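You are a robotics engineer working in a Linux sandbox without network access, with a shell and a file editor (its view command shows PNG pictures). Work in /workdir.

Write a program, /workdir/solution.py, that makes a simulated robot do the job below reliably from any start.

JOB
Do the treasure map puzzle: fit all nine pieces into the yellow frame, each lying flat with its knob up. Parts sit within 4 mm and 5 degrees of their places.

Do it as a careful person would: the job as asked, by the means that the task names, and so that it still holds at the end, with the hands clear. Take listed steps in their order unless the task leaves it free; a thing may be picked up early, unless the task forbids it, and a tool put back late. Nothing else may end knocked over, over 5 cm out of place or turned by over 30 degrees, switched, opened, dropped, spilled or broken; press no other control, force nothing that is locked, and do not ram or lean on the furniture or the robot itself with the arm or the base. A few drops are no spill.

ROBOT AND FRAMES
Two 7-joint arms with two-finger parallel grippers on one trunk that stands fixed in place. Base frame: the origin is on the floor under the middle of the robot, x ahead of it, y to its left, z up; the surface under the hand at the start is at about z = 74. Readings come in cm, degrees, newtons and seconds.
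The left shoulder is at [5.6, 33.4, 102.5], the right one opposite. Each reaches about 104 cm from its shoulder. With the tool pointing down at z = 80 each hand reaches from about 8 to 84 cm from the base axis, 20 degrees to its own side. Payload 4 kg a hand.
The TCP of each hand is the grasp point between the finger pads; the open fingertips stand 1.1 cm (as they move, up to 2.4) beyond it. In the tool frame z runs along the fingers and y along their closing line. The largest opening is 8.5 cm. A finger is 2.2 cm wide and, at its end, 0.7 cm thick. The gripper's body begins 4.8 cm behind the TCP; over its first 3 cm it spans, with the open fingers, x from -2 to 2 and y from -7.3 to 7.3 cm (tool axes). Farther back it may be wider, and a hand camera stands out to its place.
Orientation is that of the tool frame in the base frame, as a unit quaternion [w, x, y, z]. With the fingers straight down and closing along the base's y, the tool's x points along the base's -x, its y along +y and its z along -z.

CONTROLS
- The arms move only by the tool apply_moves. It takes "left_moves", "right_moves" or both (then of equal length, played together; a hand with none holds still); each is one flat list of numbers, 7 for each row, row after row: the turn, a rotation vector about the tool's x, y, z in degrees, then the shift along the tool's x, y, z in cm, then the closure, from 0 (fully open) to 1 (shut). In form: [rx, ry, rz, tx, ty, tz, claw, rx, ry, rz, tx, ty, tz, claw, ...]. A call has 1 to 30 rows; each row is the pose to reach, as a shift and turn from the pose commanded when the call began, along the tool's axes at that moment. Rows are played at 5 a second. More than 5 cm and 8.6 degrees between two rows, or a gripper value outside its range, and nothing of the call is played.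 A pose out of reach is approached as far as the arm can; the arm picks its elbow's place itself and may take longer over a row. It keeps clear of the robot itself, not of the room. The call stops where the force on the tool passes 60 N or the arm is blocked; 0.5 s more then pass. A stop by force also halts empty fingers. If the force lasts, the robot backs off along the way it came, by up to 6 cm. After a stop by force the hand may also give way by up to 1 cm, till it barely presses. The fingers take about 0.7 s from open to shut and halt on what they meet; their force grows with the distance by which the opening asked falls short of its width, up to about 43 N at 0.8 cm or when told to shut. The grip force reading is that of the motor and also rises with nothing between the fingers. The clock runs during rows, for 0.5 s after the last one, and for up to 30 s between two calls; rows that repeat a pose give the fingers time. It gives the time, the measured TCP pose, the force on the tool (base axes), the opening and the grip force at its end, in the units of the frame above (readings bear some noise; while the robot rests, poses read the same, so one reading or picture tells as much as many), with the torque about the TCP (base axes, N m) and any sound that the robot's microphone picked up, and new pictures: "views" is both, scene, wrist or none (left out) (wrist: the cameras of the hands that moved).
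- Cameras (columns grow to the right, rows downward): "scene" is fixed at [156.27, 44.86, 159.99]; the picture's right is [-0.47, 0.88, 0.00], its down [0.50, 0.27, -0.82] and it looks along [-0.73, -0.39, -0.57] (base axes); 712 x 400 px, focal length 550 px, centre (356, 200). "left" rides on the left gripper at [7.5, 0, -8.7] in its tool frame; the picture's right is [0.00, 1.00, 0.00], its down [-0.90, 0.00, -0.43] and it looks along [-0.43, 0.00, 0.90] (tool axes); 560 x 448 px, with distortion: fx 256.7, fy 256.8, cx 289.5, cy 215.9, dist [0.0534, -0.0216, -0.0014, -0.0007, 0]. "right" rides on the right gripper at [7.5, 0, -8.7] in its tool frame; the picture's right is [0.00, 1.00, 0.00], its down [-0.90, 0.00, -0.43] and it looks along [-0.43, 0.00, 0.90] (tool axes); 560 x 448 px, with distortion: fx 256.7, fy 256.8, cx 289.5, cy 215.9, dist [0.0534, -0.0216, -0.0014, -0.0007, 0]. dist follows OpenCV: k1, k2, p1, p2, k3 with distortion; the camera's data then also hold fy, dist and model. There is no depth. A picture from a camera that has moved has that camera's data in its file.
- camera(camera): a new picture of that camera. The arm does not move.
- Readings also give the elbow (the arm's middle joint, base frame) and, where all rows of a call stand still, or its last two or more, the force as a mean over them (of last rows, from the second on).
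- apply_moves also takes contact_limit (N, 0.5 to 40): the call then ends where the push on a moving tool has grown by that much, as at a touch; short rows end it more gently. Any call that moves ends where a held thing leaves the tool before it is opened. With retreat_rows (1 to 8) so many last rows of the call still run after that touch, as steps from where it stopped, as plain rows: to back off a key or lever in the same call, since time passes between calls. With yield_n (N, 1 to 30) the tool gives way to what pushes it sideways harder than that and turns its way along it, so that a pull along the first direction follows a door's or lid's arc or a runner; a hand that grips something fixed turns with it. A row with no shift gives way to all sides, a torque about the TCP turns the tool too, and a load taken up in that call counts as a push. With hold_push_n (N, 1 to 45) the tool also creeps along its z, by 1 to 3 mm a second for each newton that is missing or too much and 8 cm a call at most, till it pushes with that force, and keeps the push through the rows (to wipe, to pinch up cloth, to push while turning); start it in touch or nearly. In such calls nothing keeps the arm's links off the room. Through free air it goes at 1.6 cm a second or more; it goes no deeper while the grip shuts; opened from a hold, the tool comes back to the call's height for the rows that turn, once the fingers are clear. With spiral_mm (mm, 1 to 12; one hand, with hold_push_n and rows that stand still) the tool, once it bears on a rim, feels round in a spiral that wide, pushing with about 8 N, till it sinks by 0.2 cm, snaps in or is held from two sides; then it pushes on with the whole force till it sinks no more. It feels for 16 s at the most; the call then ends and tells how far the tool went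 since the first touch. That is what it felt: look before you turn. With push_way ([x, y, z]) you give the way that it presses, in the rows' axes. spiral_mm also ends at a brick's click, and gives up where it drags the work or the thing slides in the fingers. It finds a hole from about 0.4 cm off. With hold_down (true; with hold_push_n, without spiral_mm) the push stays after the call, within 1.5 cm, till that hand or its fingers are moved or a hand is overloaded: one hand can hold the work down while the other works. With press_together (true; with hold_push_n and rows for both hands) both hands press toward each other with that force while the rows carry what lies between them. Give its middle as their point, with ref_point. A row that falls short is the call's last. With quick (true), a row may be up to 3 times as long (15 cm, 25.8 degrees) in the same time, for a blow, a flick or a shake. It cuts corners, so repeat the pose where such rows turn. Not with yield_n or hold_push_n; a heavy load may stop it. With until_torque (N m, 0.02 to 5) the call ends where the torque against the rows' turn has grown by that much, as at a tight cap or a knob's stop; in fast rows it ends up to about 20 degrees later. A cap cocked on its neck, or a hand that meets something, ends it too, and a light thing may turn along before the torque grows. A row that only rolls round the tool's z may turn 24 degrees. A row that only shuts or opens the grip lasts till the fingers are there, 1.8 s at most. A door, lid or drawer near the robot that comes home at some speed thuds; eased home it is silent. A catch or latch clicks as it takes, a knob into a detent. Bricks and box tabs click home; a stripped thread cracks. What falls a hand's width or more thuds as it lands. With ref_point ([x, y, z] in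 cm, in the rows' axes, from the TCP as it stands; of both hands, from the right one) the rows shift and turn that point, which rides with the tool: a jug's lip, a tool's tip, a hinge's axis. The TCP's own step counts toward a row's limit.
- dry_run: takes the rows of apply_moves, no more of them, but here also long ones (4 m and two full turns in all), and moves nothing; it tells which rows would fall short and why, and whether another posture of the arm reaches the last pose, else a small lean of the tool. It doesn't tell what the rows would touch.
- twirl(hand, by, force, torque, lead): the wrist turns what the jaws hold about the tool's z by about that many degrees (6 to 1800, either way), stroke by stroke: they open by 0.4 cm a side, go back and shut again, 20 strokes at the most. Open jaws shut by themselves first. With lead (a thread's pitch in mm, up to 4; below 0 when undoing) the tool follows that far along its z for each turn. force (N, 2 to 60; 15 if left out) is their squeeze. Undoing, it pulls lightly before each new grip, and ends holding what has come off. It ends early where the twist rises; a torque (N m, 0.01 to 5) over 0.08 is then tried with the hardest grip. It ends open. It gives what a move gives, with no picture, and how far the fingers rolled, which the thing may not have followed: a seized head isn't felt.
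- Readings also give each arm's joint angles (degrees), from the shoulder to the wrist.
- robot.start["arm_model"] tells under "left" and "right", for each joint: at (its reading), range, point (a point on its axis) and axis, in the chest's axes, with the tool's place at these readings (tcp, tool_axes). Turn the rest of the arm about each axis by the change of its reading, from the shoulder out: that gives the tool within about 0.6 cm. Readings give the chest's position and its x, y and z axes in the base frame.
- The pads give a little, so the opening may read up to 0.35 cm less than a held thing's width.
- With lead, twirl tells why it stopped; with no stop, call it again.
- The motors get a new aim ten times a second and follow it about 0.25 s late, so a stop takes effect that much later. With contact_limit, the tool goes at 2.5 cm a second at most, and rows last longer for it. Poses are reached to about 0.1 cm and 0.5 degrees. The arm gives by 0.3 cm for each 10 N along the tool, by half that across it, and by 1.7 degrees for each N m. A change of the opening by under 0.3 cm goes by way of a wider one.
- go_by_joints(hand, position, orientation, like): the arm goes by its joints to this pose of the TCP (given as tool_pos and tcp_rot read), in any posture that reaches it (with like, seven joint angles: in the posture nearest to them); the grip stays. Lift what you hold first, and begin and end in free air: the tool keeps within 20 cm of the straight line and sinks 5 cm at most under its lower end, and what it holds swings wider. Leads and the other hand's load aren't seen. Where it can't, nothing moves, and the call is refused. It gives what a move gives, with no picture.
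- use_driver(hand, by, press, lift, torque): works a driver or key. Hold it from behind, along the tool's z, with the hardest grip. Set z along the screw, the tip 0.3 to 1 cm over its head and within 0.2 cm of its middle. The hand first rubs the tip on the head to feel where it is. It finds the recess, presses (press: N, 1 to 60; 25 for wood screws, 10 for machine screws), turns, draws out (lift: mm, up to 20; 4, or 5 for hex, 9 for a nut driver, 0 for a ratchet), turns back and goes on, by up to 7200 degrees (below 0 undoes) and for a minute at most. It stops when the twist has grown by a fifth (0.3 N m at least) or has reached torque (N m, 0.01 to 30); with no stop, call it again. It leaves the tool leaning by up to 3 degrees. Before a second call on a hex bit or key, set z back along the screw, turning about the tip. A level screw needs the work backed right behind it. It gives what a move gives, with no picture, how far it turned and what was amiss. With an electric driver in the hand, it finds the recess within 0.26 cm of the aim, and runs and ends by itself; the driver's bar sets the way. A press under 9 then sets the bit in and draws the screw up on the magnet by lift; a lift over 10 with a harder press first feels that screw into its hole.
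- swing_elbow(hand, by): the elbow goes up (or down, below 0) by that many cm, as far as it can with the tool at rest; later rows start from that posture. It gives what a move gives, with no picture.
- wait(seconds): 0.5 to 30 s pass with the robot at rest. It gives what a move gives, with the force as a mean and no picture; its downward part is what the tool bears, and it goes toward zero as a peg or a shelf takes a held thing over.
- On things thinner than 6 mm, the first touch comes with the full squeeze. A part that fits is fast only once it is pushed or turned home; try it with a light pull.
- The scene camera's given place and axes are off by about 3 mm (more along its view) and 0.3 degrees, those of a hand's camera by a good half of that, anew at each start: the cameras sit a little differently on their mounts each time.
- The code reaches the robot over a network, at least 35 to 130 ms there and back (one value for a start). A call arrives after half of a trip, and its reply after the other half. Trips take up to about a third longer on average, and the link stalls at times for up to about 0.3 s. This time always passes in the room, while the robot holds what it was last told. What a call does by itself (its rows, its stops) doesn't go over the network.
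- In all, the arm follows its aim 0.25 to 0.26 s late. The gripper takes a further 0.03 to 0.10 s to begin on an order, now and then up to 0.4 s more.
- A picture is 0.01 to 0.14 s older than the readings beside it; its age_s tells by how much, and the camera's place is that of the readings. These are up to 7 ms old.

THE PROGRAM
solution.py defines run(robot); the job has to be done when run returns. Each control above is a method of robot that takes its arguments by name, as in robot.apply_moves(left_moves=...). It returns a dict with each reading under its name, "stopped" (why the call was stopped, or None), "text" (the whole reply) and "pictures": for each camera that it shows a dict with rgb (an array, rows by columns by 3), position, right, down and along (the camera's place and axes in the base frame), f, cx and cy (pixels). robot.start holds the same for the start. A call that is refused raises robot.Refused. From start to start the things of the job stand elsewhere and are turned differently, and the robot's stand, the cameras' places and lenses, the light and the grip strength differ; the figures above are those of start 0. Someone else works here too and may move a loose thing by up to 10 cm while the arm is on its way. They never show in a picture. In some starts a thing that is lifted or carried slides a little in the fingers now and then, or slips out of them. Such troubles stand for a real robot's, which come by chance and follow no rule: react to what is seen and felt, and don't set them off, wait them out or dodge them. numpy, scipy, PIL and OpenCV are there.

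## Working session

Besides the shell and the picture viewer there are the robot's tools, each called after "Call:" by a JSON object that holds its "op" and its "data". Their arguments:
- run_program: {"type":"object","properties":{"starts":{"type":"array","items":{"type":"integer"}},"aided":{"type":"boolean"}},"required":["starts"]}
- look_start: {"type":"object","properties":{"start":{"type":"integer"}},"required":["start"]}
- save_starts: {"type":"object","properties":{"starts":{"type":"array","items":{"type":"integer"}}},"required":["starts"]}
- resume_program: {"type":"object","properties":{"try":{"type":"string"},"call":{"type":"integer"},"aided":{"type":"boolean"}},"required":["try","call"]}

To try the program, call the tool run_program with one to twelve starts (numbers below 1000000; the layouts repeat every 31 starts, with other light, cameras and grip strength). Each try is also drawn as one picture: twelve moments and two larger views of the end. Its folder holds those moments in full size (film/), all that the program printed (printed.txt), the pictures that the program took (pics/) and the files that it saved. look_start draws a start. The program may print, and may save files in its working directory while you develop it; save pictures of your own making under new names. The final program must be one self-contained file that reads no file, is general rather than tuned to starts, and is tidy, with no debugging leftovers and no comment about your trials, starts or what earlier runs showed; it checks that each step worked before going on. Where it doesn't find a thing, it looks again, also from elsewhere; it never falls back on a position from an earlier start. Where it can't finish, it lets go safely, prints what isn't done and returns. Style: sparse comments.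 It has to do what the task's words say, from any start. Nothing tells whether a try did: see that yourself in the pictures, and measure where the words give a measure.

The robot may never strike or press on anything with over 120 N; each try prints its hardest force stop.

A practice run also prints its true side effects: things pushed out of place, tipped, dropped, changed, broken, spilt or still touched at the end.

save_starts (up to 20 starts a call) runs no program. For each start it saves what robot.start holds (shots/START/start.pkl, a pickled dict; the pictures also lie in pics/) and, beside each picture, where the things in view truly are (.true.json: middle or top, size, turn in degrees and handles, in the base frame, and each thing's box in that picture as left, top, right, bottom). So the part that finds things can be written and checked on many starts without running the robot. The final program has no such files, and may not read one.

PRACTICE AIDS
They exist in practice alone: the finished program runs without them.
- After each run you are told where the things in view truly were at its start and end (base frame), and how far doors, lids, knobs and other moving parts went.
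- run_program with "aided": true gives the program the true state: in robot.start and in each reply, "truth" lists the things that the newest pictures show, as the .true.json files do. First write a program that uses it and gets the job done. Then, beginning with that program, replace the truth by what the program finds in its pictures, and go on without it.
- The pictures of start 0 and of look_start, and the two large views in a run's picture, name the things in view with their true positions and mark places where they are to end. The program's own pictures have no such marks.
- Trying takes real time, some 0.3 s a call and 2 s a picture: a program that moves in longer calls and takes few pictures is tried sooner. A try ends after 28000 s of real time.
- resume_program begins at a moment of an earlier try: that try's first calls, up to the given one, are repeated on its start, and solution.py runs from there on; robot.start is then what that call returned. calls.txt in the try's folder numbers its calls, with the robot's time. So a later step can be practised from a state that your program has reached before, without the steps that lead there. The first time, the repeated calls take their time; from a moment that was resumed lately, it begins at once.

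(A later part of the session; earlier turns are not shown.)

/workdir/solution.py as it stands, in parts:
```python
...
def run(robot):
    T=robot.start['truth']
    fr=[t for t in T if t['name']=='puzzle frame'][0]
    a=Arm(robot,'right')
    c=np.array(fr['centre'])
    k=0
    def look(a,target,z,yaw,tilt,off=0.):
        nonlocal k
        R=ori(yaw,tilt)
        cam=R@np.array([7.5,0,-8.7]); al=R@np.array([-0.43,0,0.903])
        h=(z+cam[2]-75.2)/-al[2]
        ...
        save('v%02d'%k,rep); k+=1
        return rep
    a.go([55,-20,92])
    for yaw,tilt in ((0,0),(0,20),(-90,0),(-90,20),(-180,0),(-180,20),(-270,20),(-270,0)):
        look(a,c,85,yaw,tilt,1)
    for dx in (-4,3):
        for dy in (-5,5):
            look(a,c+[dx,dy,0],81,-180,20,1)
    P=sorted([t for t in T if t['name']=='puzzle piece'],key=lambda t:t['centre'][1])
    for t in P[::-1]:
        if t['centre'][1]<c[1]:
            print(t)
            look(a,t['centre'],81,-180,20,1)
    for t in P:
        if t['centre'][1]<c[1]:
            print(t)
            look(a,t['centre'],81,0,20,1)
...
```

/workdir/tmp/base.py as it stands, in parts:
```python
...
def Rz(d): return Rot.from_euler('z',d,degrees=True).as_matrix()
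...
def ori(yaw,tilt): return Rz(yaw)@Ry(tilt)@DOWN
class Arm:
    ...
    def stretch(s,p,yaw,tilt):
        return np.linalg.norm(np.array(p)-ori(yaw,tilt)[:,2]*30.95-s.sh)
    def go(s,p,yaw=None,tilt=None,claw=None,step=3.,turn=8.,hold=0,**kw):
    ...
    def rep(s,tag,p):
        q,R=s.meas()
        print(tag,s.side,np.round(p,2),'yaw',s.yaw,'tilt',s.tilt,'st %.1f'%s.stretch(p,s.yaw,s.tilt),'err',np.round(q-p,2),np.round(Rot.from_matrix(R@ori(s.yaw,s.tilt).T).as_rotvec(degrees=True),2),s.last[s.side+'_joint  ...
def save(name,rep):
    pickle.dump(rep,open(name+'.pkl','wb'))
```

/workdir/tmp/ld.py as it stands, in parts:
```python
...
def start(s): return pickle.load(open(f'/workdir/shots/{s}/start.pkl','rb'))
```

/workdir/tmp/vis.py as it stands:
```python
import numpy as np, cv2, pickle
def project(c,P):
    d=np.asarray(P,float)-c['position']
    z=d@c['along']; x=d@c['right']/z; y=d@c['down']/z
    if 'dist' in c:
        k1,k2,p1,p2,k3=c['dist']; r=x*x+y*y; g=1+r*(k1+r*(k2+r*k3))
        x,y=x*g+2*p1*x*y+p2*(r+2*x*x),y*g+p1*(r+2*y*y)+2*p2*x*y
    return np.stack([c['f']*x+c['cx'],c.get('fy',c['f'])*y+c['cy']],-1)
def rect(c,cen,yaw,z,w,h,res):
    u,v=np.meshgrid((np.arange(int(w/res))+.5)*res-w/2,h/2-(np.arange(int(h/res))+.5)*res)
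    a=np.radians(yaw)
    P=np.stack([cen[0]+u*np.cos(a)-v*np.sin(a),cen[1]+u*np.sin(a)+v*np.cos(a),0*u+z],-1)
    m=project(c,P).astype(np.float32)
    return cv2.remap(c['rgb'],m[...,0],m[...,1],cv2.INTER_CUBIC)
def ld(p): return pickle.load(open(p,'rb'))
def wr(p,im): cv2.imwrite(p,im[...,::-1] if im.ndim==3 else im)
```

```bash
cd /workdir/runs/005_start14; grep -v "^{" printed.txt | cut -c1-220 | head -34; cd /workdir; python3 -c "
import sys; sys.path.insert(0,'tmp')
from vis import *
ims=[list(ld(f'runs/005_start14/v{k:02d}.pkl')['pictures'].values())[0]['rgb'] for k in (1,5,12,13,14,15)]
wr('tmp/a.jpg',np.vstack([np.hstack(ims[:3]),np.hstack(ims[3:])]))
"
```

```text
0 right [ 54.39 -13.5   85.  ] yaw 0 tilt 0 st 53.9 err [-0.1  -0.13 -0.08] [0. 0. 0.] [-1.8, 47.5, -42.3, 86.0, 34.9, 60.2, 131.1] [-0.3, -0.1, -0.2] 8.53 3.0
1 right [ 57.75 -13.5   84.66] yaw 0 tilt 20 st 66.3 err [0.04 0.01 0.08] [-0.34  0.04  0.06] [3.2, 64.4, -42.2, 50.6, 27.4, 92.5, 145.5] [0.5, -0.6, -0.1] 8.53 4.5
2 right [ 54.7  -13.19  85.  ] yaw -90 tilt 0 st 54.3 err [ 0.   -0.06  0.01] [ 0.49 -0.32  0.08] [10.5, 41.8, -19.1, 86.1, 15.2, 54.2, 56.2] [0.0, 0.0, -0.4] 8.53 7.9
3 right [ 54.7  -16.55  84.66] yaw -90 tilt 20 st 50.3 err [-0.04  0.04  0.06] [-0.29  0.36 -0.18] [-12.9, 43.5, -32.6, 93.7, 3.5, 44.1, 76.1] [0.4, 0.5, -0.1] 8.53 9.3
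4 right [ 55.01 -13.5   85.  ] yaw -180 tilt 0 st 54.4 err [0.04 0.01 0.02] [ 0.34 -0.11  0.11] [26.1, 40.4, 7.9, 85.9, -6.6, 53.9, -16.1] [-0.3, 0.7, -0.1] 8.53 12.8
5 right [ 51.65 -13.5   84.66] yaw -180 tilt 20 st 41.7 err [-0.04 -0.15 -0.02] [-0.23  0.08 -0.04] [41.7, 30.7, 17.8, 113.2, 1.1, 19.6, -28.7] [0.1, -0.1, 1.4] 8.53 14.2
6 right [ 54.7  -10.45  84.66] yaw -270 tilt 20 st 60.0 err [ 0.    0.19 -0.03] [-0.11  0.07 -0.09] [56.6, 56.1, 47.5, 72.3, -20.2, 72.6, -104.7] [0.0, -0.3, 0.4] 8.53 17.6
7 right [ 54.7  -13.81  85.  ] yaw -270 tilt 0 st 54.0 err [ 0.   -0.08  0.06] [ 0.32 -0.16  0.16] [43.8, 44.1, 39.1, 87.8, -31.1, 59.1, -86.3] [0.1, 0.3, 1.1] 8.53 19.0
8 right [ 47.27 -18.5   80.66] yaw -180 tilt 20 st 34.7 err [ 0.12 -0.04 -0.1 ] [-0.23 -0.04 -0.04] [37.7, 31.5, 16.8, 126.2, -2.7, 5.2, -21.9] [-0.3, 0.7, -0.4] 8.53 22.5
9 right [47.27 -8.5  80.66] yaw -180 tilt 20 st 39.9 err [-0.01  0.14 -0.19] [-0.23  0.08 -0.04] [55.6, 36.2, 23.9, 116.5, -6.8, 13.8, -31.5] [0.1, 0.2, 0.3] 8.53 24.1
10 right [ 54.27 -18.5   80.66] yaw -180 tilt 20 st 41.0 err [ 0.03 -0.17  0.21] [ 0.47 -0.15 -0.03] [29.1, 35.2, 12.4, 114.6, -3.6, 11.8, -16.8] [0.2, 0.4, -0.5] 8.53 25.9
11 right [54.27 -8.5  80.66] yaw -180 tilt 20 st 45.5 err [-0.08  0.11 -0.15] [-0.25  0.08  0.07] [46.6, 40.2, 20.0, 105.4, -5.6, 19.4, -27.9] [-0.7, -0.4, 0.4] 8.53 27.5
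12 right [ 58.37 -33.3   80.66] yaw -180 tilt 20 st 42.4 err [-0.17 -0.1  -0.02] [-0.25  0.08  0.07] [-0.7, 36.4, -0.1, 111.6, 0.2, 12.2, 0.5] [-0.2, -0.4, 0.9] 8.53 30.1
13 right [ 48.47 -35.7   80.66] yaw -180 tilt 20 st 32.8 err [ 0.06 -0.04 -0.01] [ 0.45 -0.04  0.08] [-9.2, 29.8, -4.8, 129.3, 1.4, 0.9, 4.1] [-1.0, 0.3, -0.5] 8.53 31.8
14 right [ 49.47 -43.6   80.66] yaw -180 tilt 20 st 35.3 err [-0.12 -0.02  0.01] [-0.05 -0.04 -0.36] [-27.0, 32.0, -12.1, 124.8, 6.6, 4.7, 11.0] [-0.8, -0.1, 0.1] 8.53 33.2
15 right [ 47.67 -51.5   80.66] yaw -180 tilt 20 st 36.9 err [ 0.12  0.   -0.02] [-0.13 -0.04  0.09] [-46.0, 34.6, -20.8, 121.2, 11.0, 8.7, 20.0] [0.3, 0.3, 0.2] 8.53 34.6
16 right [ 54.53 -51.5   80.66] yaw 0 tilt 20 st 62.4 err [ 0.01  0.06 -0.08] [-0.09  0.04  0.13] [-40.1, 70.4, -61.3, 63.3, 54.0, 94.8, 166.6] [-0.4, -0.8, 0.0] 8.53 41.0
17 right [ 56.33 -43.6   80.66] yaw 0 tilt 20 st 62.3 err [-0.05  0.01 -0.1 ] [-0.23  0.04  0.04] [-33.0, 70.7, -62.1, 63.8, 52.2, 94.3, 158.8] [-1.2, 0.2, 0.3] 8.53 42.5
18 right [ 55.33 -35.7   80.66] yaw 0 tilt 20 st 60.4 err [ 0.07 -0.1   0.01] [-0.23  0.04  0.04] [-27.8, 69.8, -63.4, 68.6, 50.2, 91.9, 149.4] [-1.2, 0.4, -1.0] 8.53 43.9
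19 right [ 65.23 -33.3   80.66] yaw 0 tilt 20 st 70.2 err [-0.01  0.06  0.  ] [ 0.34 -0.08 -0.06] [-12.3, 77.4, -59.3, 33.7, 51.5, 103.6, 163.3] [-0.8, 0.3, 0.0] 8.53 45.7
skip [66.72982447  7.         80.65797986] 0 20
20 left [56.43  7.3  80.66] yaw 0 tilt 20 st 66.6 err [-0.09  0.09  0.06] [ 0.11 -0.08 -0.02] [11.5, 66.1, -32.9, 50.2, 19.8, 86.9, 144.6] [0.4, 0.3, -0.2] 8.5 50.5
skip [66.62982447 17.         80.65797986] 0 20
21 left [57.33 17.7  80.66] yaw 0 tilt 20 st 64.2 err [ 0.19 -0.13 -0.14] [-0.25  0.15 -0.07] [1.0, 63.5, -32.8, 57.3, 21.4, 84.5, 152.0] [-0.3, 0.1, -0.1] 8.5 52.1
skip [67.42982447 27.5        80.65797986] 0 20
Traceback (most recent call last):
  File "solution.py", line 79, in run
    look(a,t['centre'],81,yaw,20,1)
    ~~~~^^^^^^^^^^^^^^^^^^^^^^^^^^^
  File "solution.py", line 54, in look
```

View /workdir/tmp/a.jpg

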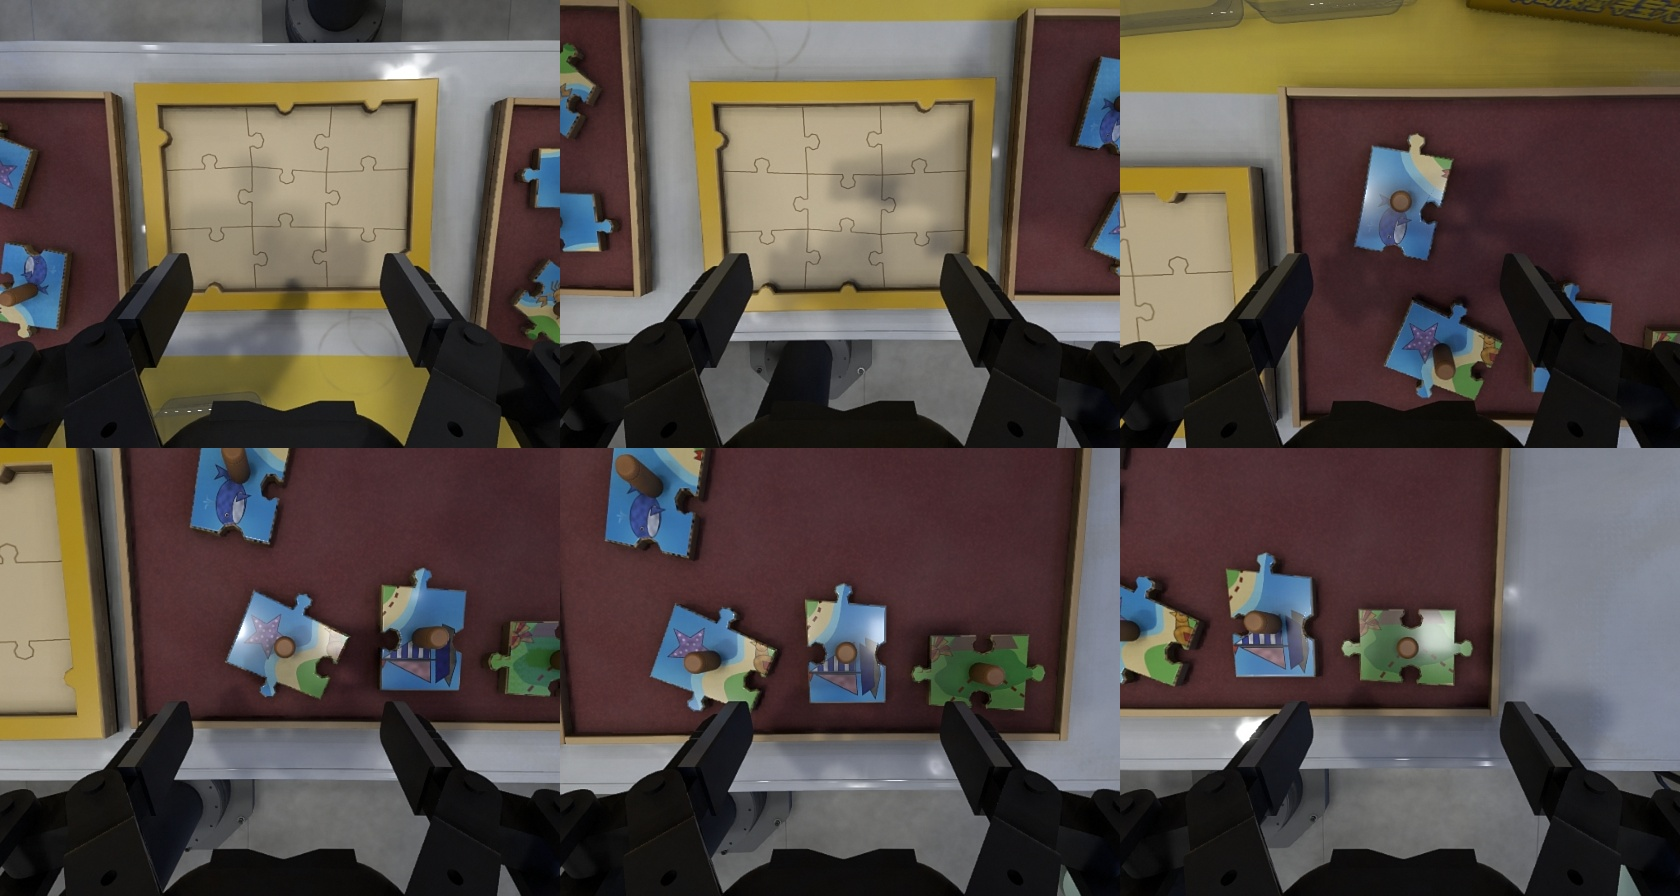

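```bash
cd /workdir; cat > tmp/fitcut.py <<'E'
import sys; sys.path.insert(0,'/workdir/tmp')
from vis import *
from scipy.optimize import least_squares
from scipy.spatial.transform import Rotation as Rot
from scipy.ndimage import map_coordinates, gaussian_filter1d
def px(u,v): return [(u-588.5)*.02,(487-v)*.02]
# nodes[j][i], j from -y to +y
N=np.array([[px(120,843),px(417,843),px(740,843),px(1057,843)],
 [px(120,603),px(437,596),px(726,622),px(1057,610)],
 [px(120,366),px(440,379),px(733,386),px(1057,378)],
 [px(120,131),px(432,131),px(725,131),px(1057,131)]])
tabs=[((0,1),(1,1),px(430,711),1),((1,1),(2,1),px(438,497),-1),((2,1),(3,1),px(436,260),1),
      ((0,2),(1,2),px(733,720),-1),((1,2),(2,2),px(729,505),1),((2,2),(3,2),px(729,252),-1),
      ((1,0),(1,1),px(273,600),1),((1,1),(1,2),px(588,610),-1),((1,2),(1,3),px(889,616),1),
      ((2,0),(2,1),px(268,372),-1),((2,1),(2,2),px(599,383),1),((2,2),(2,3),px(875,382),-1)]
s0=[np.dot(np.array(p)-N[a],N[b]-N[a])/np.sum((N[b]-N[a])**2) for a,b,p,_ in tabs]
shape0=[.42,.39,.25,.6,.55,.45,.92,1.1]
def curves(N,S,sh):
    half=[(sh[0],0),(sh[1],sh[2]),(sh[3],sh[4]),(sh[5],sh[6])]
    T=np.array([(-a,b) for a,b in half]+[(0,sh[7])]+half[::-1])
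    out=[]
    for (a,b,_,sg),s in zip(tabs,S):
        d=N[b]-N[a]; t=d/np.linalg.norm(d); n=np.array([t[1],-t[0]])*sg
        out.append(np.vstack([N[a],N[a]+d*s+T[:,:1]*t+T[:,1:]*n,N[b]]))
    return out
def sample(C):
    P=[];Q=[]
    for c in C:
        for k in range(len(c)-1):
            fr=np.linspace(.15,.9,8) if k==0 else np.linspace(.1,.85,8) if k==len(c)-2 else np.array([.3,.7])
            d=c[k+1]-c[k]; P.append(c[k]+fr[:,None]*d); Q.append(np.tile([d[1],-d[0]]/np.linalg.norm(d),(len(fr),1)))
    return np.vstack(P),np.vstack(Q)
def adj(c,d):
    A=np.stack([c['right'],c['down'],c['along']],1)
    B=A@Rot.from_rotvec(d[3:],degrees=True).as_matrix()
    return dict(c,position=c['position']+A@d[:3],right=B[:,0],down=B[:,1],along=B[:,2])
def backproject(c,uv,z):
    K=np.array([[c['f'],0,c['cx']],[0,c['fy'],c['cy']],[0,0,1]])
    xy=cv2.undistortPointsIter(np.asarray(uv,float).reshape(-1,1,2),K,c['dist'],None,None,(3,20,1e-9)).reshape(-1,2)
    d=xy[:,:1]*c['right']+xy[:,1:]*c['down']+c['along']
    return c['position']+d*((z-c['position'][2])/d[:,2])[:,None]
def world(P,pose,z):
    a=np.radians(pose[2]); R=np.array([[np.cos(a),-np.sin(a)],[np.sin(a),np.cos(a)]])
    return np.concatenate([P@R.T+pose[:2],np.full(P.shape[:-1]+(1,),z)],-1)
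def local(W,pose):
    a=np.radians(pose[2]); R=np.array([[np.cos(a),-np.sin(a)],[np.sin(a),np.cos(a)]])
    return (W[...,:2]-pose[:2])@R
if __name__=='__main__':
    cams=[ld(f'runs/005_start14/v{k:02d}.pkl')['pictures']['right'] for k in range(12)]
    def unpack(x):
        n=N.copy(); n[1:3,1:3]=x[10:18].reshape(2,2,2); n[0,1:3,0]=x[18:20]; n[3,1:3,0]=x[20:22]; n[1:3,0,1]=x[22:24]; n[1:3,3,1]=x[24:26]
        return x[:6],x[6:9],x[9],n,x[26:38],x[38:46]
    x0=np.r_[np.zeros(6),54.7,-13.5,-89,74.8,N[1:3,1:3].ravel(),N[0,1:3,0],N[3,1:3,0],N[1:3,0,1],N[1:3,3,1],s0,shape0]
    x=x0.copy()
    for it,rg in enumerate([.5,.4,.3,.2,.15,.12]):
        d,pose,z,n,S,sh=unpack(x); P,Q=sample(curves(n,S,sh)); obs=[]
        for c in cams:
            cc=adj(c,d); t=np.arange(-rg-.15,rg+.15,.01)
            uv=project(cc,world(P[:,None]+Q[:,None]*t[None,:,None],pose,z))
            g=map_coordinates(c['rgb'].astype(float).mean(2),[uv[...,1],uv[...,0]],order=3)
            r=gaussian_filter1d(np.log(np.maximum(g,0)+5),4,axis=1,order=2)[:,15:-15]
            k=r.argmax(1); ok=(r.max(1)>.0015)&(g.min(1)>35)&(k>0)&(k<r.shape[1]-1)
            obs.append((ok,uv[np.arange(len(P)),k+15][ok]))
        def res(x):
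            d,pose,z,n,S,sh=unpack(x); P,Q=sample(curves(n,S,sh))
            R=[((local(backproject(adj(c,d),uv,z),pose)-P[ok])*Q[ok]).sum(1) for c,(ok,uv) in zip(cams,obs)]
            res.parts=R
            return np.concatenate(R+[(x[10:]-x0[10:])*(3 if it<2 else .03)])
        x=least_squares(res,x,loss='cauchy',f_scale=.03).x
        r=res(x); print(it,np.round(x[:10],3),np.median(abs(r)),[len(p) for p in res.parts])
    print([round(np.median(abs(p)),4) for p in res.parts])
    d,pose,z,n,S,sh=unpack(x); print(np.round(n,3),np.round(S,3),np.round(sh,3))
    pickle.dump((d,pose,z,n,S,sh),open('tmp/cut.pkl','wb'))
    ims=np.array([rect(adj(c,d),pose[:2],pose[2],z,24,19,.02) for c in cams])
    m=np.median(ims[[0,1,3,4,5,6,10,11]],0).astype(np.uint8)
    wr('tmp/b.png',m)
    ims=np.array([rect(adj(c,d),pose[:2],pose[2],75.4,24,19,.02) for c in cams])
    wr('tmp/c.png',np.median(ims[[0,1,3,4,5,6,10,11]],0).astype(np.uint8))
E
time python3 tmp/fitcut.py
```

```text
0 [ 1.0700e-01  1.2300e-01  5.4400e-01 -2.1300e-01  1.8200e-01 -4.0000e-02
  5.4710e+01 -1.3471e+01 -8.9097e+01  7.4809e+01] 0.018903574070723884 [366, 365, 361, 360, 358, 359, 371, 364, 313, 356, 289, 318]
1 [ 1.2000e-01  1.2700e-01  5.4100e-01 -1.9900e-01  1.4300e-01 -4.7000e-02
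  5.4712e+01 -1.3472e+01 -8.9085e+01  7.4811e+01] 0.012443770246431195 [384, 384, 384, 384, 384, 384, 384, 384, 384, 384, 332, 326]
2 [ 1.1900e-01  1.2700e-01  5.4300e-01 -1.9800e-01  1.4500e-01 -4.9000e-02
  5.4696e+01 -1.3486e+01 -8.9145e+01  7.4811e+01] 0.01101569683113468 [384, 384, 384, 384, 384, 384, 384, 384, 384, 384, 334, 330]
3 [ 1.2000e-01  1.2900e-01  5.4400e-01 -1.9300e-01  1.4000e-01 -5.0000e-02
  5.4696e+01 -1.3486e+01 -8.9147e+01  7.4811e+01] 0.010723413291533083 [384, 384, 384, 384, 384, 384, 384, 384, 384, 384, 336, 333]
4 [ 1.2000e-01  1.2800e-01  5.4400e-01 -1.9600e-01  1.4100e-01 -5.0000e-02
  5.4696e+01 -1.3486e+01 -8.9145e+01  7.4811e+01] 0.010793054286452233 [384, 384, 384, 384, 384, 384, 384, 384, 384, 384, 336, 334]
5 [ 1.2000e-01  1.2900e-01  5.4400e-01 -1.9200e-01  1.4100e-01 -4.9000e-02
  5.4696e+01 -1.3486e+01 -8.9147e+01  7.4811e+01] 0.010751792416210644 [384, 384, 384, 384, 384, 384, 384, 384, 384, 384, 336, 335]
[np.float64(0.0105), np.float64(0.0092), np.float64(0.0192), np.float64(0.0101), np.float64(0.01), np.float64(0.0106), np.float64(0.0192), np.float64(0.0194), np.float64(0.0202), np.float64(0.01), np.float64(0.0112), np.float64(0.0201)]
[[[-9.37  -7.12 ]
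  [-3.417 -7.12 ]
  [ 3.021 -7.12 ]
  [ 9.37  -7.12 ]]

 [[-9.37  -2.306]
  [-3.028 -2.163]
  [ 2.735 -2.676]
  [ 9.37  -2.433]]

 [[-9.37   2.411]
  [-2.943  2.14 ]
  [ 2.869  1.976]
  [ 9.37   2.171]]

 [[-9.37   7.12 ]
  [-3.1    7.12 ]
  [ 2.704  7.12 ]
  [ 9.37   7.12 ]]] [0.545 0.457 0.476 0.57  0.502 0.525 0.488 0.523 0.487 0.465 0.542 0.438] [0.426 0.36  0.258 0.579 0.557 0.482 0.916 1.102]
real	0m8.955s
user	0m13.094s
sys	0m0.443s
```

View /workdir/tmp/c.png

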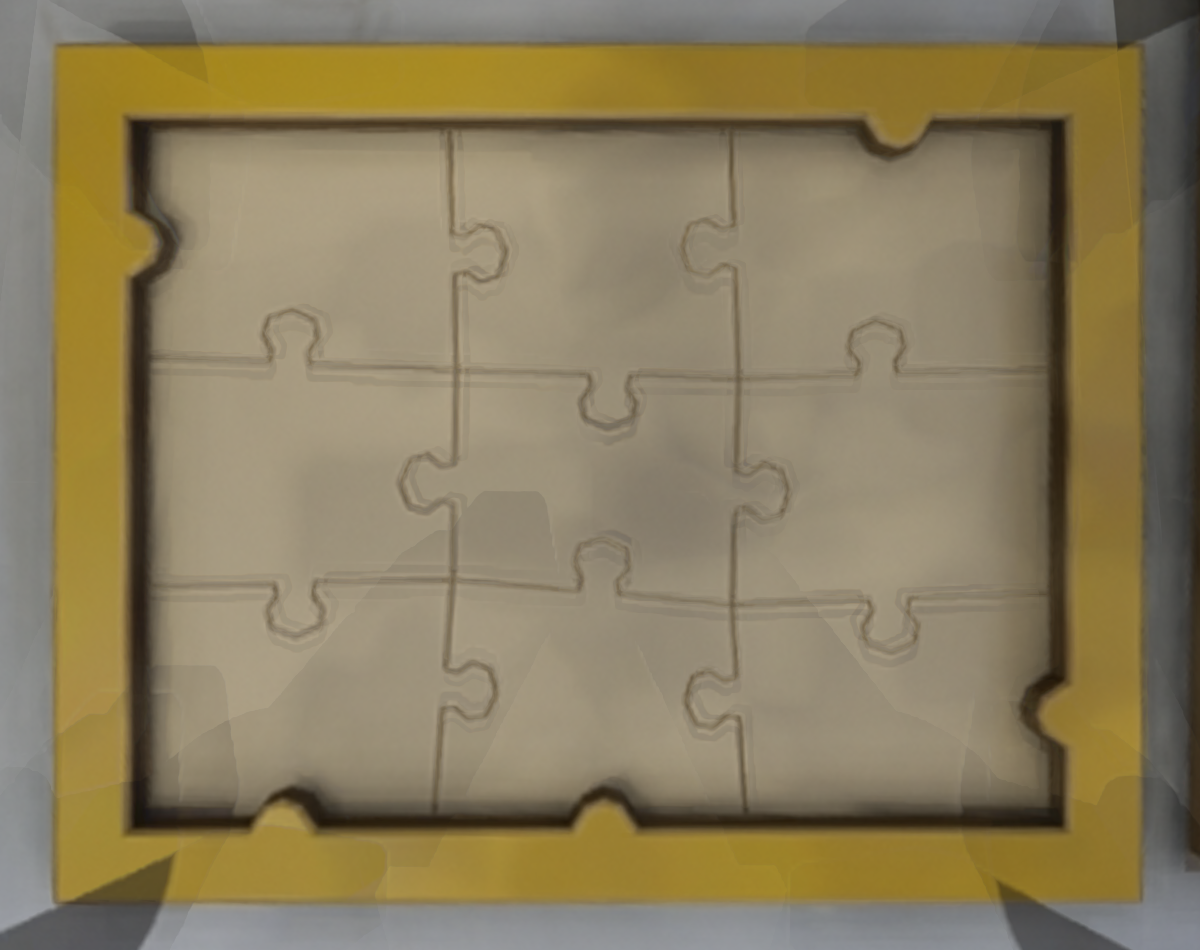

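```bash
cd /workdir; cat > tmp/fitpiece.py <<'E'
import sys; sys.path.insert(0,'/workdir/tmp')
from fitcut import *
import fitcut
d,pose,z,n,S,sh=pickle.load(open('tmp/cut.pkl','rb'))
n[:,0,0]=-9.4;n[:,3,0]=9.4;n[0,:,1]=-7.1;n[3,:,1]=7.1
C={(a,b):c for (a,b,_,_),c in zip(tabs,curves(n,S,sh))}
bumps={((2,0),(3,0)):(4.6,1),((3,2),(3,3)):(6.04,1),((0,3),(1,3)):(-4.82,-1),((0,0),(0,1)):(-6.36,-1),((0,1),(0,2)):(.12,-1)}
B=np.array([(-.68,0),(-.42,.42),(0,.6),(.42,.42),(.68,0)])
def edge(a,b):
    if a>b: return edge(b,a)[::-1]
    if (a,b) in C: return C[a,b]
    if (a,b) in bumps:
        s,sg=bumps[a,b]; t=(n[b]-n[a])/np.linalg.norm(n[b]-n[a]); nn=np.array([t[1],-t[0]])*sg
        o=n[a]+t*(s-n[a]@t)
        return np.vstack([n[a],o+B[:,:1]*t+B[:,1:]*nn,n[b]])
    return np.array([n[a],n[b]])
def cell(j,i):
    k=[(j,i),(j,i+1),(j+1,i+1),(j+1,i),(j,i)]
    return np.vstack([edge(a,b)[:-1] for a,b in zip(k,k[1:])])
def inset(P,g):
    t=np.roll(P,-1,0)-P; t/=np.linalg.norm(t,axis=1)[:,None]; m=np.stack([-t[:,1],t[:,0]],1); m0=np.roll(m,1,0)
    return P+g*(m+m0)/(1+(m*m0).sum(1))[:,None]
if __name__=='__main__':
    for j in range(3):
        for i in range(3):
            print(j,i,np.round(np.ptp(cell(j,i),axis=0),2))
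    out=[]
    for vs,cen,yaw,ji in [((12,19),(61.8,-33.3),-11,(0,2)),((13,18),(51.9,-35.7),-113,(1,0)),((14,17),(52.9,-43.6),0,(2,0)),((15,16),(51.1,-51.5),-88,(1,1))]:
        for v in vs:
            c=adj(ld(f'runs/005_start14/v{v:02d}.pkl')['pictures']['right'],d)
            im=rect(c,cen,yaw,75.4,9,8,.02).copy()
            out.append(im)
    wr('tmp/a.jpg',np.vstack([np.hstack(out[0::2]),np.hstack(out[1::2])]))
E
python3 tmp/fitpiece.py
```

```text
0 0 [7.29 4.94]
0 1 [6.44 5.77]
0 2 [7.64 4.67]
1 0 [6.46 6.72]
1 1 [8.   4.82]
1 2 [6.67 6.82]
2 0 [7.48 4.96]
2 1 [5.97 6.15]
2 2 [7.72 5.12]
```

View /workdir/tmp/a.jpg

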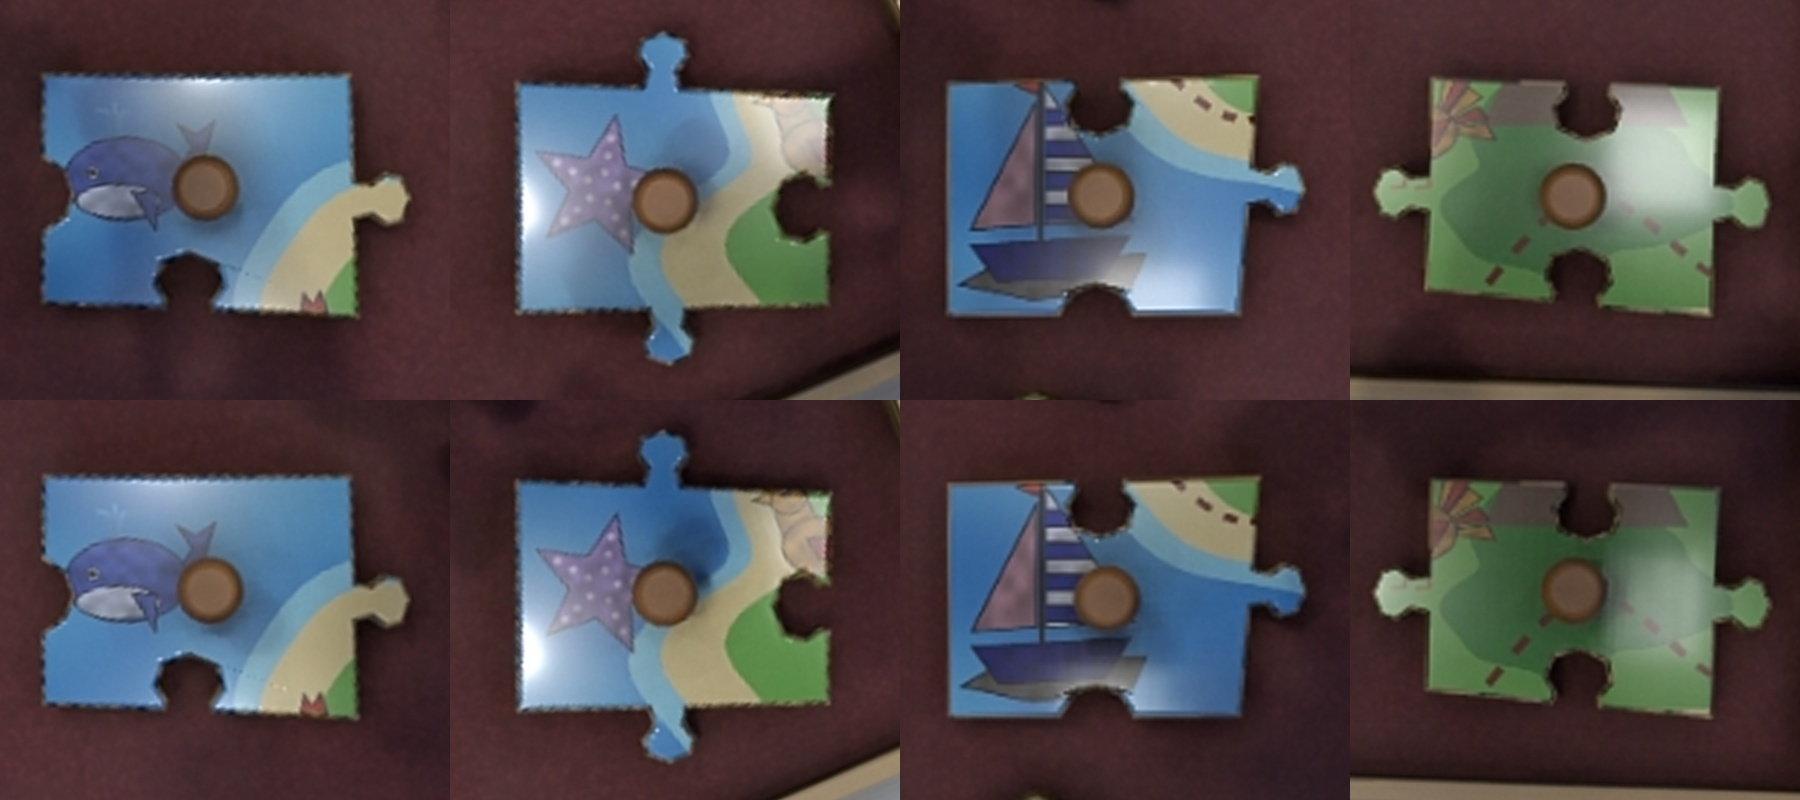

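```bash
cd /workdir; cat > tmp/fp2.py <<'E'
import sys; sys.path.insert(0,'/workdir/tmp')
from fitpiece import *
def samp(P,step=.15):
    A=[];Q=[];I=[]
    for k,(a,b) in enumerate(zip(P,np.roll(P,-1,0))):
        L=np.linalg.norm(b-a); m=max(1,int((L-.1)/step)); fr=(np.arange(m)+.5)/m
        fr=(.06+fr*(L-.12))/L
        A.append(a+fr[:,None]*(b-a)); Q.append(np.tile([(b-a)[1]/L,-(b-a)[0]/L],(m,1))); I+=[k]*m
    return np.vstack(A),np.vstack(Q),np.array(I)
def meas(c,P,Q,pose,z,rg):
    t=np.arange(-rg-.15,rg+.15,.01)
    uv=project(c,world(P[:,None]+Q[:,None]*t[None,:,None],pose,z))
    g=np.stack([map_coordinates(c['rgb'][...,k].astype(float),[uv[...,1],uv[...,0]],order=3) for k in range(3)],-1)
    r=np.linalg.norm(gaussian_filter1d(g,4,axis=1,order=1),axis=2)[:,15:-15]
    return t[15:-15][r.argmax(1)],r.max(1)
out=[]
for vs,cen,yaw,ji in [((12,19),(61.8,-33.3),-11,(2,0)),((13,18),(51.9,-35.7),-113,(1,0)),((14,17),(52.9,-43.6),0,(0,0)),((15,16),(51.1,-51.5),-88,(1,1))]:
    O=cell(*ji); mid=(O.max(0)+O.min(0))/2
    cor=np.mean([n[ji[0]+a,ji[1]+b] for a in (0,1) for b in (0,1)],0)
    M=cv2.moments(O.astype(np.float32)); cg=np.array([M['m10'],M['m01']])/M['m00']
    P,Q,I=samp(inset(O,.06)-mid)
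    for v in vs:
        c=adj(ld(f'runs/005_start14/v{v:02d}.pkl')['pictures']['right'],d)
        pose=np.array([*cen,yaw],float)
        for rg in (.3,.2,.15,.15):
            e,w=meas(c,P,Q,pose,75.4,rg)
            J=np.c_[Q,P[:,0]*Q[:,1]-P[:,1]*Q[:,0],np.ones(len(P))]
            x=least_squares(lambda x:J@x-e,np.zeros(4),loss='cauchy',f_scale=.03).x
            pose=np.r_[world(x[:2],pose,0)[:2],pose[2]+np.degrees(x[2])]
        a=np.linspace(0,2*np.pi,40,endpoint=False); U=np.c_[np.cos(a),np.sin(a)]; kc=cg-mid; kr=.57
        for rg in (.25,.1,.1):
            e2,w2=meas(c,kc+U*kr,U,pose,77.2,rg)
            y=least_squares(lambda x:np.c_[U,np.ones(40)]@x-e2,np.zeros(3),loss='cauchy',f_scale=.03).x
            kc=kc+y[:2]; kr+=y[2]
        print(ji,v,np.round(pose,2),'grow %.3f'%x[3],'res %.3f'%np.median(abs(J@x-e)),'knob',np.round(kc+mid,2),'r %.3f'%kr,'cg',np.round(cg,2),'cor',np.round(cor,2))
        print('    ',' '.join('%d'%round(100*np.median(e[I==k])) for k in range(I.max()+1)))
        im=rect(c,pose[:2],pose[2],75.4,9,8,.02).copy()
        cv2.polylines(im,[np.round(((inset(O,.06)-mid)*[1,-1]/.02+[224.5,199.5])*16).astype(np.int32)],True,(255,255,0),1,cv2.LINE_AA,4)
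        out.append(im)
wr('tmp/a.jpg',np.hstack(out[0::2]))
E
python3 tmp/fp2.py
```

```text
(2, 0) 12 [ 61.83 -33.22 -11.02] grow -0.044 res 0.017 knob [-5.98  4.73] r 0.594 cg [-6.01  4.73] cor [-6.21  4.69]
     -4 -12 -8 -6 -7 -5 -3 0 -8 -5 -5 -6 -8 -4 -4 -1 -2 -2 0 -1 -6 -3 -9 -3 -3 0 -2
(2, 0) 19 [ 61.84 -33.25 -10.95] grow -0.043 res 0.017 knob [-6.    4.74] r 0.592 cg [-6.01  4.73] cor [-6.21  4.69]
     -5 -12 -13 -7 -8 -4 -4 -9 -6 -3 -5 -4 -7 -4 -3 -2 -1 -3 0 -3 -5 -3 -9 -2 -1 0 -4
(1, 0) 13 [  51.91  -35.7  -113.08] grow -0.040 res 0.031 knob [-6.34  0.06] r 0.591 cg [-6.33  0.03] cor [-6.19  0.02]
     -2 4 -5 -3 2 -4 -4 -7 -5 -2 -3 -2 -5 0 -7 -9 -12 -5 -4 -12 -3 -5 -12 -9 0 3 0 -5 0 -3 -9
(1, 0) 18 [  51.97  -35.7  -112.97] grow -0.025 res 0.026 knob [-6.32  0.03] r 0.588 cg [-6.33  0.03] cor [-6.19  0.02]
     -1 -8 -7 1 0 -3 -3 -6 -2 -1 -1 -2 -4 -2 -4 -6 -11 -11 -15 -10 -2 -1 -9 -6 0 0 -2 -5 -1 -1 -12
(0, 0) 14 [ 52.9  -43.53   0.11] grow -0.025 res 0.024 knob [-6.13 -4.64] r 0.596 cg [-6.18 -4.66] cor [-6.31 -4.67]
     -1 -2 -12 -14 -14 -13 -2 -1 -5 4 1 -1 -5 -8 -7 -3 -4 -2 -8 -5 1 -4 -3 -4 -5 -1 -2
(0, 0) 17 [ 5.294e+01 -4.354e+01  4.000e-02] grow -0.012 res 0.018 knob [-6.16 -4.65] r 0.588 cg [-6.18 -4.66] cor [-6.31 -4.67]
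     0 -5 -11 -11 -12 0 -1 1 -3 4 2 -4 -7 -9 -9 -1 -5 -4 -5 -4 0 0 -6 -5 -8 1 -1
(1, 1) 15 [ 51.14 -51.44 -88.26] grow 0.003 res 0.016 knob [-0.06 -0.18] r 0.590 cg [-0.07 -0.19] cor [-0.09 -0.18]
     1 1 3 -1 1 0 -3 -8 3 0 0 -5 -7 -1 2 2 0 -9 -3 1 3 1 -10 -7 -2 -2 2 4 -5 1 1 -3 -7 -2 1 1 -2 -9 -5 1
(1, 1) 16 [ 51.13 -51.44 -88.01] grow 0.018 res 0.022 knob [ 0.03 -0.18] r 0.483 cg [-0.07 -0.19] cor [-0.09 -0.18]
     2 -8 1 3 3 4 -2 -8 3 3 1 7 -7 0 2 0 1 -10 -2 1 4 2 5 -4 4 4 5 4 -2 2 4 -1 -5 -1 0 0 -4 -9 -7 -1
```

View /workdir/tmp/a.jpg

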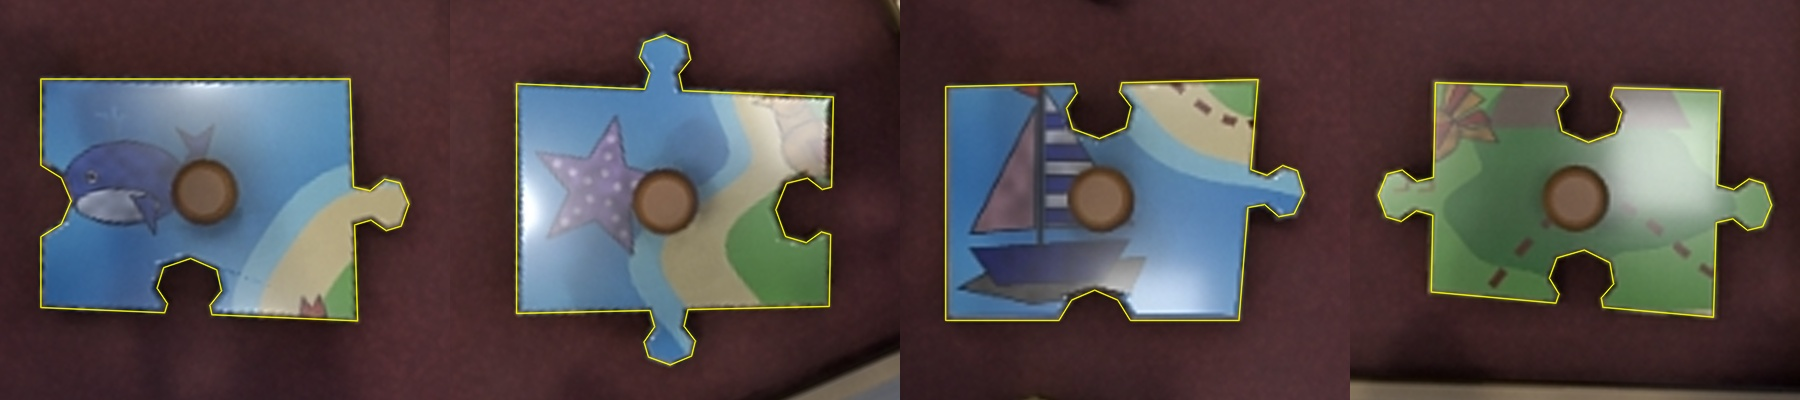

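```bash
cd /workdir; python3 - <<'E'
import sys; sys.path.insert(0,'/workdir/tmp')
from fitpiece import *
n[:,0,0]=-9.35;n[:,3,0]=9.35;n[0,:,1]=-7.08;n[3,:,1]=7.08
rows=[]
for j in range(3):
    for i in range(3):
        O=inset(cell(j,i),.06); mid=(O.max(0)+O.min(0))/2
        M=cv2.moments(O.astype(np.float32)); cg=np.array([M['m10'],M['m01']])/M['m00']
        rows.append((np.round(np.ptp(O,axis=0),2).tolist(),np.round(mid,3).tolist(),np.round(cg,3).tolist()))
open('tmp/cells.py','w').write('CELLS=%r\n'%rows); print(rows)
E
cat tmp/base.py tmp/cells.py > solution.py; cat >> solution.py <<'E'
def R2(d): return Rz(d)[:2,:2]
def run(robot):
    T=robot.start['truth']
    fr=[t for t in T if t['name']=='puzzle frame'][0]
    arms={s:Arm(robot,s) for s in ('left','right')}
    c=np.array(fr['centre'][:2]); fy=fr['yaw']
    P=sorted([t for t in T if t['name']=='puzzle piece'],key=lambda t:t['centre'][1])
    def tcp(xy,z,yaw,tilt):
        s,co=np.sin(np.radians(tilt)),np.cos(np.radians(tilt))
        d=(.95-1.1*s)/co
        return np.array([*xy,z+1.8])+ori(yaw,tilt)[:,2]*(d-2.4)
    cur=None
    for n,t in enumerate(P):
        k=int(np.argmin([np.abs(np.array(s)-t['size'][:2]).sum() for s,_,_ in CELLS]))
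        _,mid,cg=map(np.array,CELLS[k])
        src=np.array(t['centre'][:2])+R2(t['yaw'])@(cg-mid); dst=c+R2(fy)@cg
        side='left' if src[1]>c[1] else 'right'; a=arms[side]; sg=1 if side=='left' else -1
        if cur is not a:
            if cur: cur.go(cur.meas()[0]+[0,0,8]); cur.go([45,-40,98],tilt=0)
            else: arms['left'].go([45,40,100])
            a.last=robot.wait(seconds=.5)
            cur=a
            a.go([50,15*sg,92],180*sg,10)
            for j,(yaw,tilt,dx) in enumerate(((180,25,-5),(120,10,-3),(220,20,-3))):
                p=[c[0]+dx,c[1]+(4 if sg>0 else 0),86]
                save(f'cal_{side}{j}',a.go(p,yaw*sg,tilt,views='wrist',hold=1)); a.rep('cal',p)
        best=None
        for tilt in (0,10,20):
          for y0 in range(0,360,5):
            for w in (-360,0,360):
                ya=sg*y0; yb=ya+(fy-t['yaw']+180)%360-180+w
                cost=abs(tilt-(0,10,20)[n%3])*3
                for xy,y in ((src,ya),(dst,yb)):
                    p=tcp(xy,74.8,y,tilt); az=np.degrees(np.arctan2(p[1]-a.sh[1],p[0]-6))
                    cost+=max(0,a.stretch(p,y,tilt)-69)*100+(abs(y-180*sg-az)/30)**2
                if best is None or cost<best[0]: best=(cost,tilt,ya,yb)
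        _,tilt,ya,yb=best
        print('piece',n,k,np.round(src,2),np.round(dst,2),best)
        up=np.array([0,0,1.])
        def fine(p,tag):
            for _ in range(3):
                if np.abs(a.meas()[0]-p).max()<.03: break
                a.go(p); a.rep(tag+' fix',p)
        g=tcp(src,74.8,ya,tilt)
        save(f'p{n}_0pre',a.go(g+up*4,ya,tilt,claw=.55,views='wrist',hold=1)); a.rep('pre',g+up*4)
        a.go(g,step=1.5); a.rep('down',g); fine(g,'down')
        a.go(g,claw=1,hold=2); a.rep('grip',g); print(a.last[side+'_grasp_force'])
        save(f'p{n}_1lift',a.go(g+up*3.5,step=1.5,views='wrist')); a.rep('lift',g+up*3.5)
        h=tcp(dst,74.8,yb,tilt)
        a.go(h+up*3.5,yb); a.rep('over',h+up*3.5)
        save(f'p{n}_2hover',a.go(h+up*.9,step=1.5,views='wrist')); a.rep('hover',h+up*.9); fine(h+up*.9,'hover')
        r=a.go(h-up*.15,step=.3,contact_limit=5,views='wrist'); a.rep('seat',h); save(f'p{n}_3seat',r)
        print([x for x in r['truth'] if x['name']=='puzzle piece' and np.linalg.norm(np.array(x['centre'][:2])-dst)<2], np.round(c+R2(fy)@mid,2))
        a.go(a.meas()[0],claw=.62,hold=2); a.rep('open',h)
        r=a.go(h+up*4,step=1.5,views='wrist'); save(f'p{n}_4after',r)
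        print([x for x in r['truth'] if x['name']=='puzzle piece' and np.linalg.norm(np.array(x['centre'][:2])-dst)<2])
    a.go([c[0]-4,c[1]+2,87],180*sg,25,claw=0,views='both',hold=1); save('end',a.last)
E
```

```text
[([7.12, 4.81], [-5.73, -4.632], [-6.161, -4.656]), ([6.31, 5.64], [-0.197, -4.219], [-0.234, -4.675]), ([7.52, 4.52], [5.58, -4.758], [5.977, -4.858]), ([6.34, 6.6], [-6.172, 0.024], [-6.337, 0.031]), ([7.87, 4.69], [-0.094, -0.266], [-0.072, -0.186]), ([6.54, 6.69], [6.068, -0.248], [6.169, -0.242]), ([7.36, 4.82], [-5.659, 4.611], [-5.989, 4.731]), ([5.85, 6.03], [-0.115, 4.027], [-0.093, 4.48]), ([7.54, 5.0], [5.518, 4.539], [5.957, 4.618])]
```

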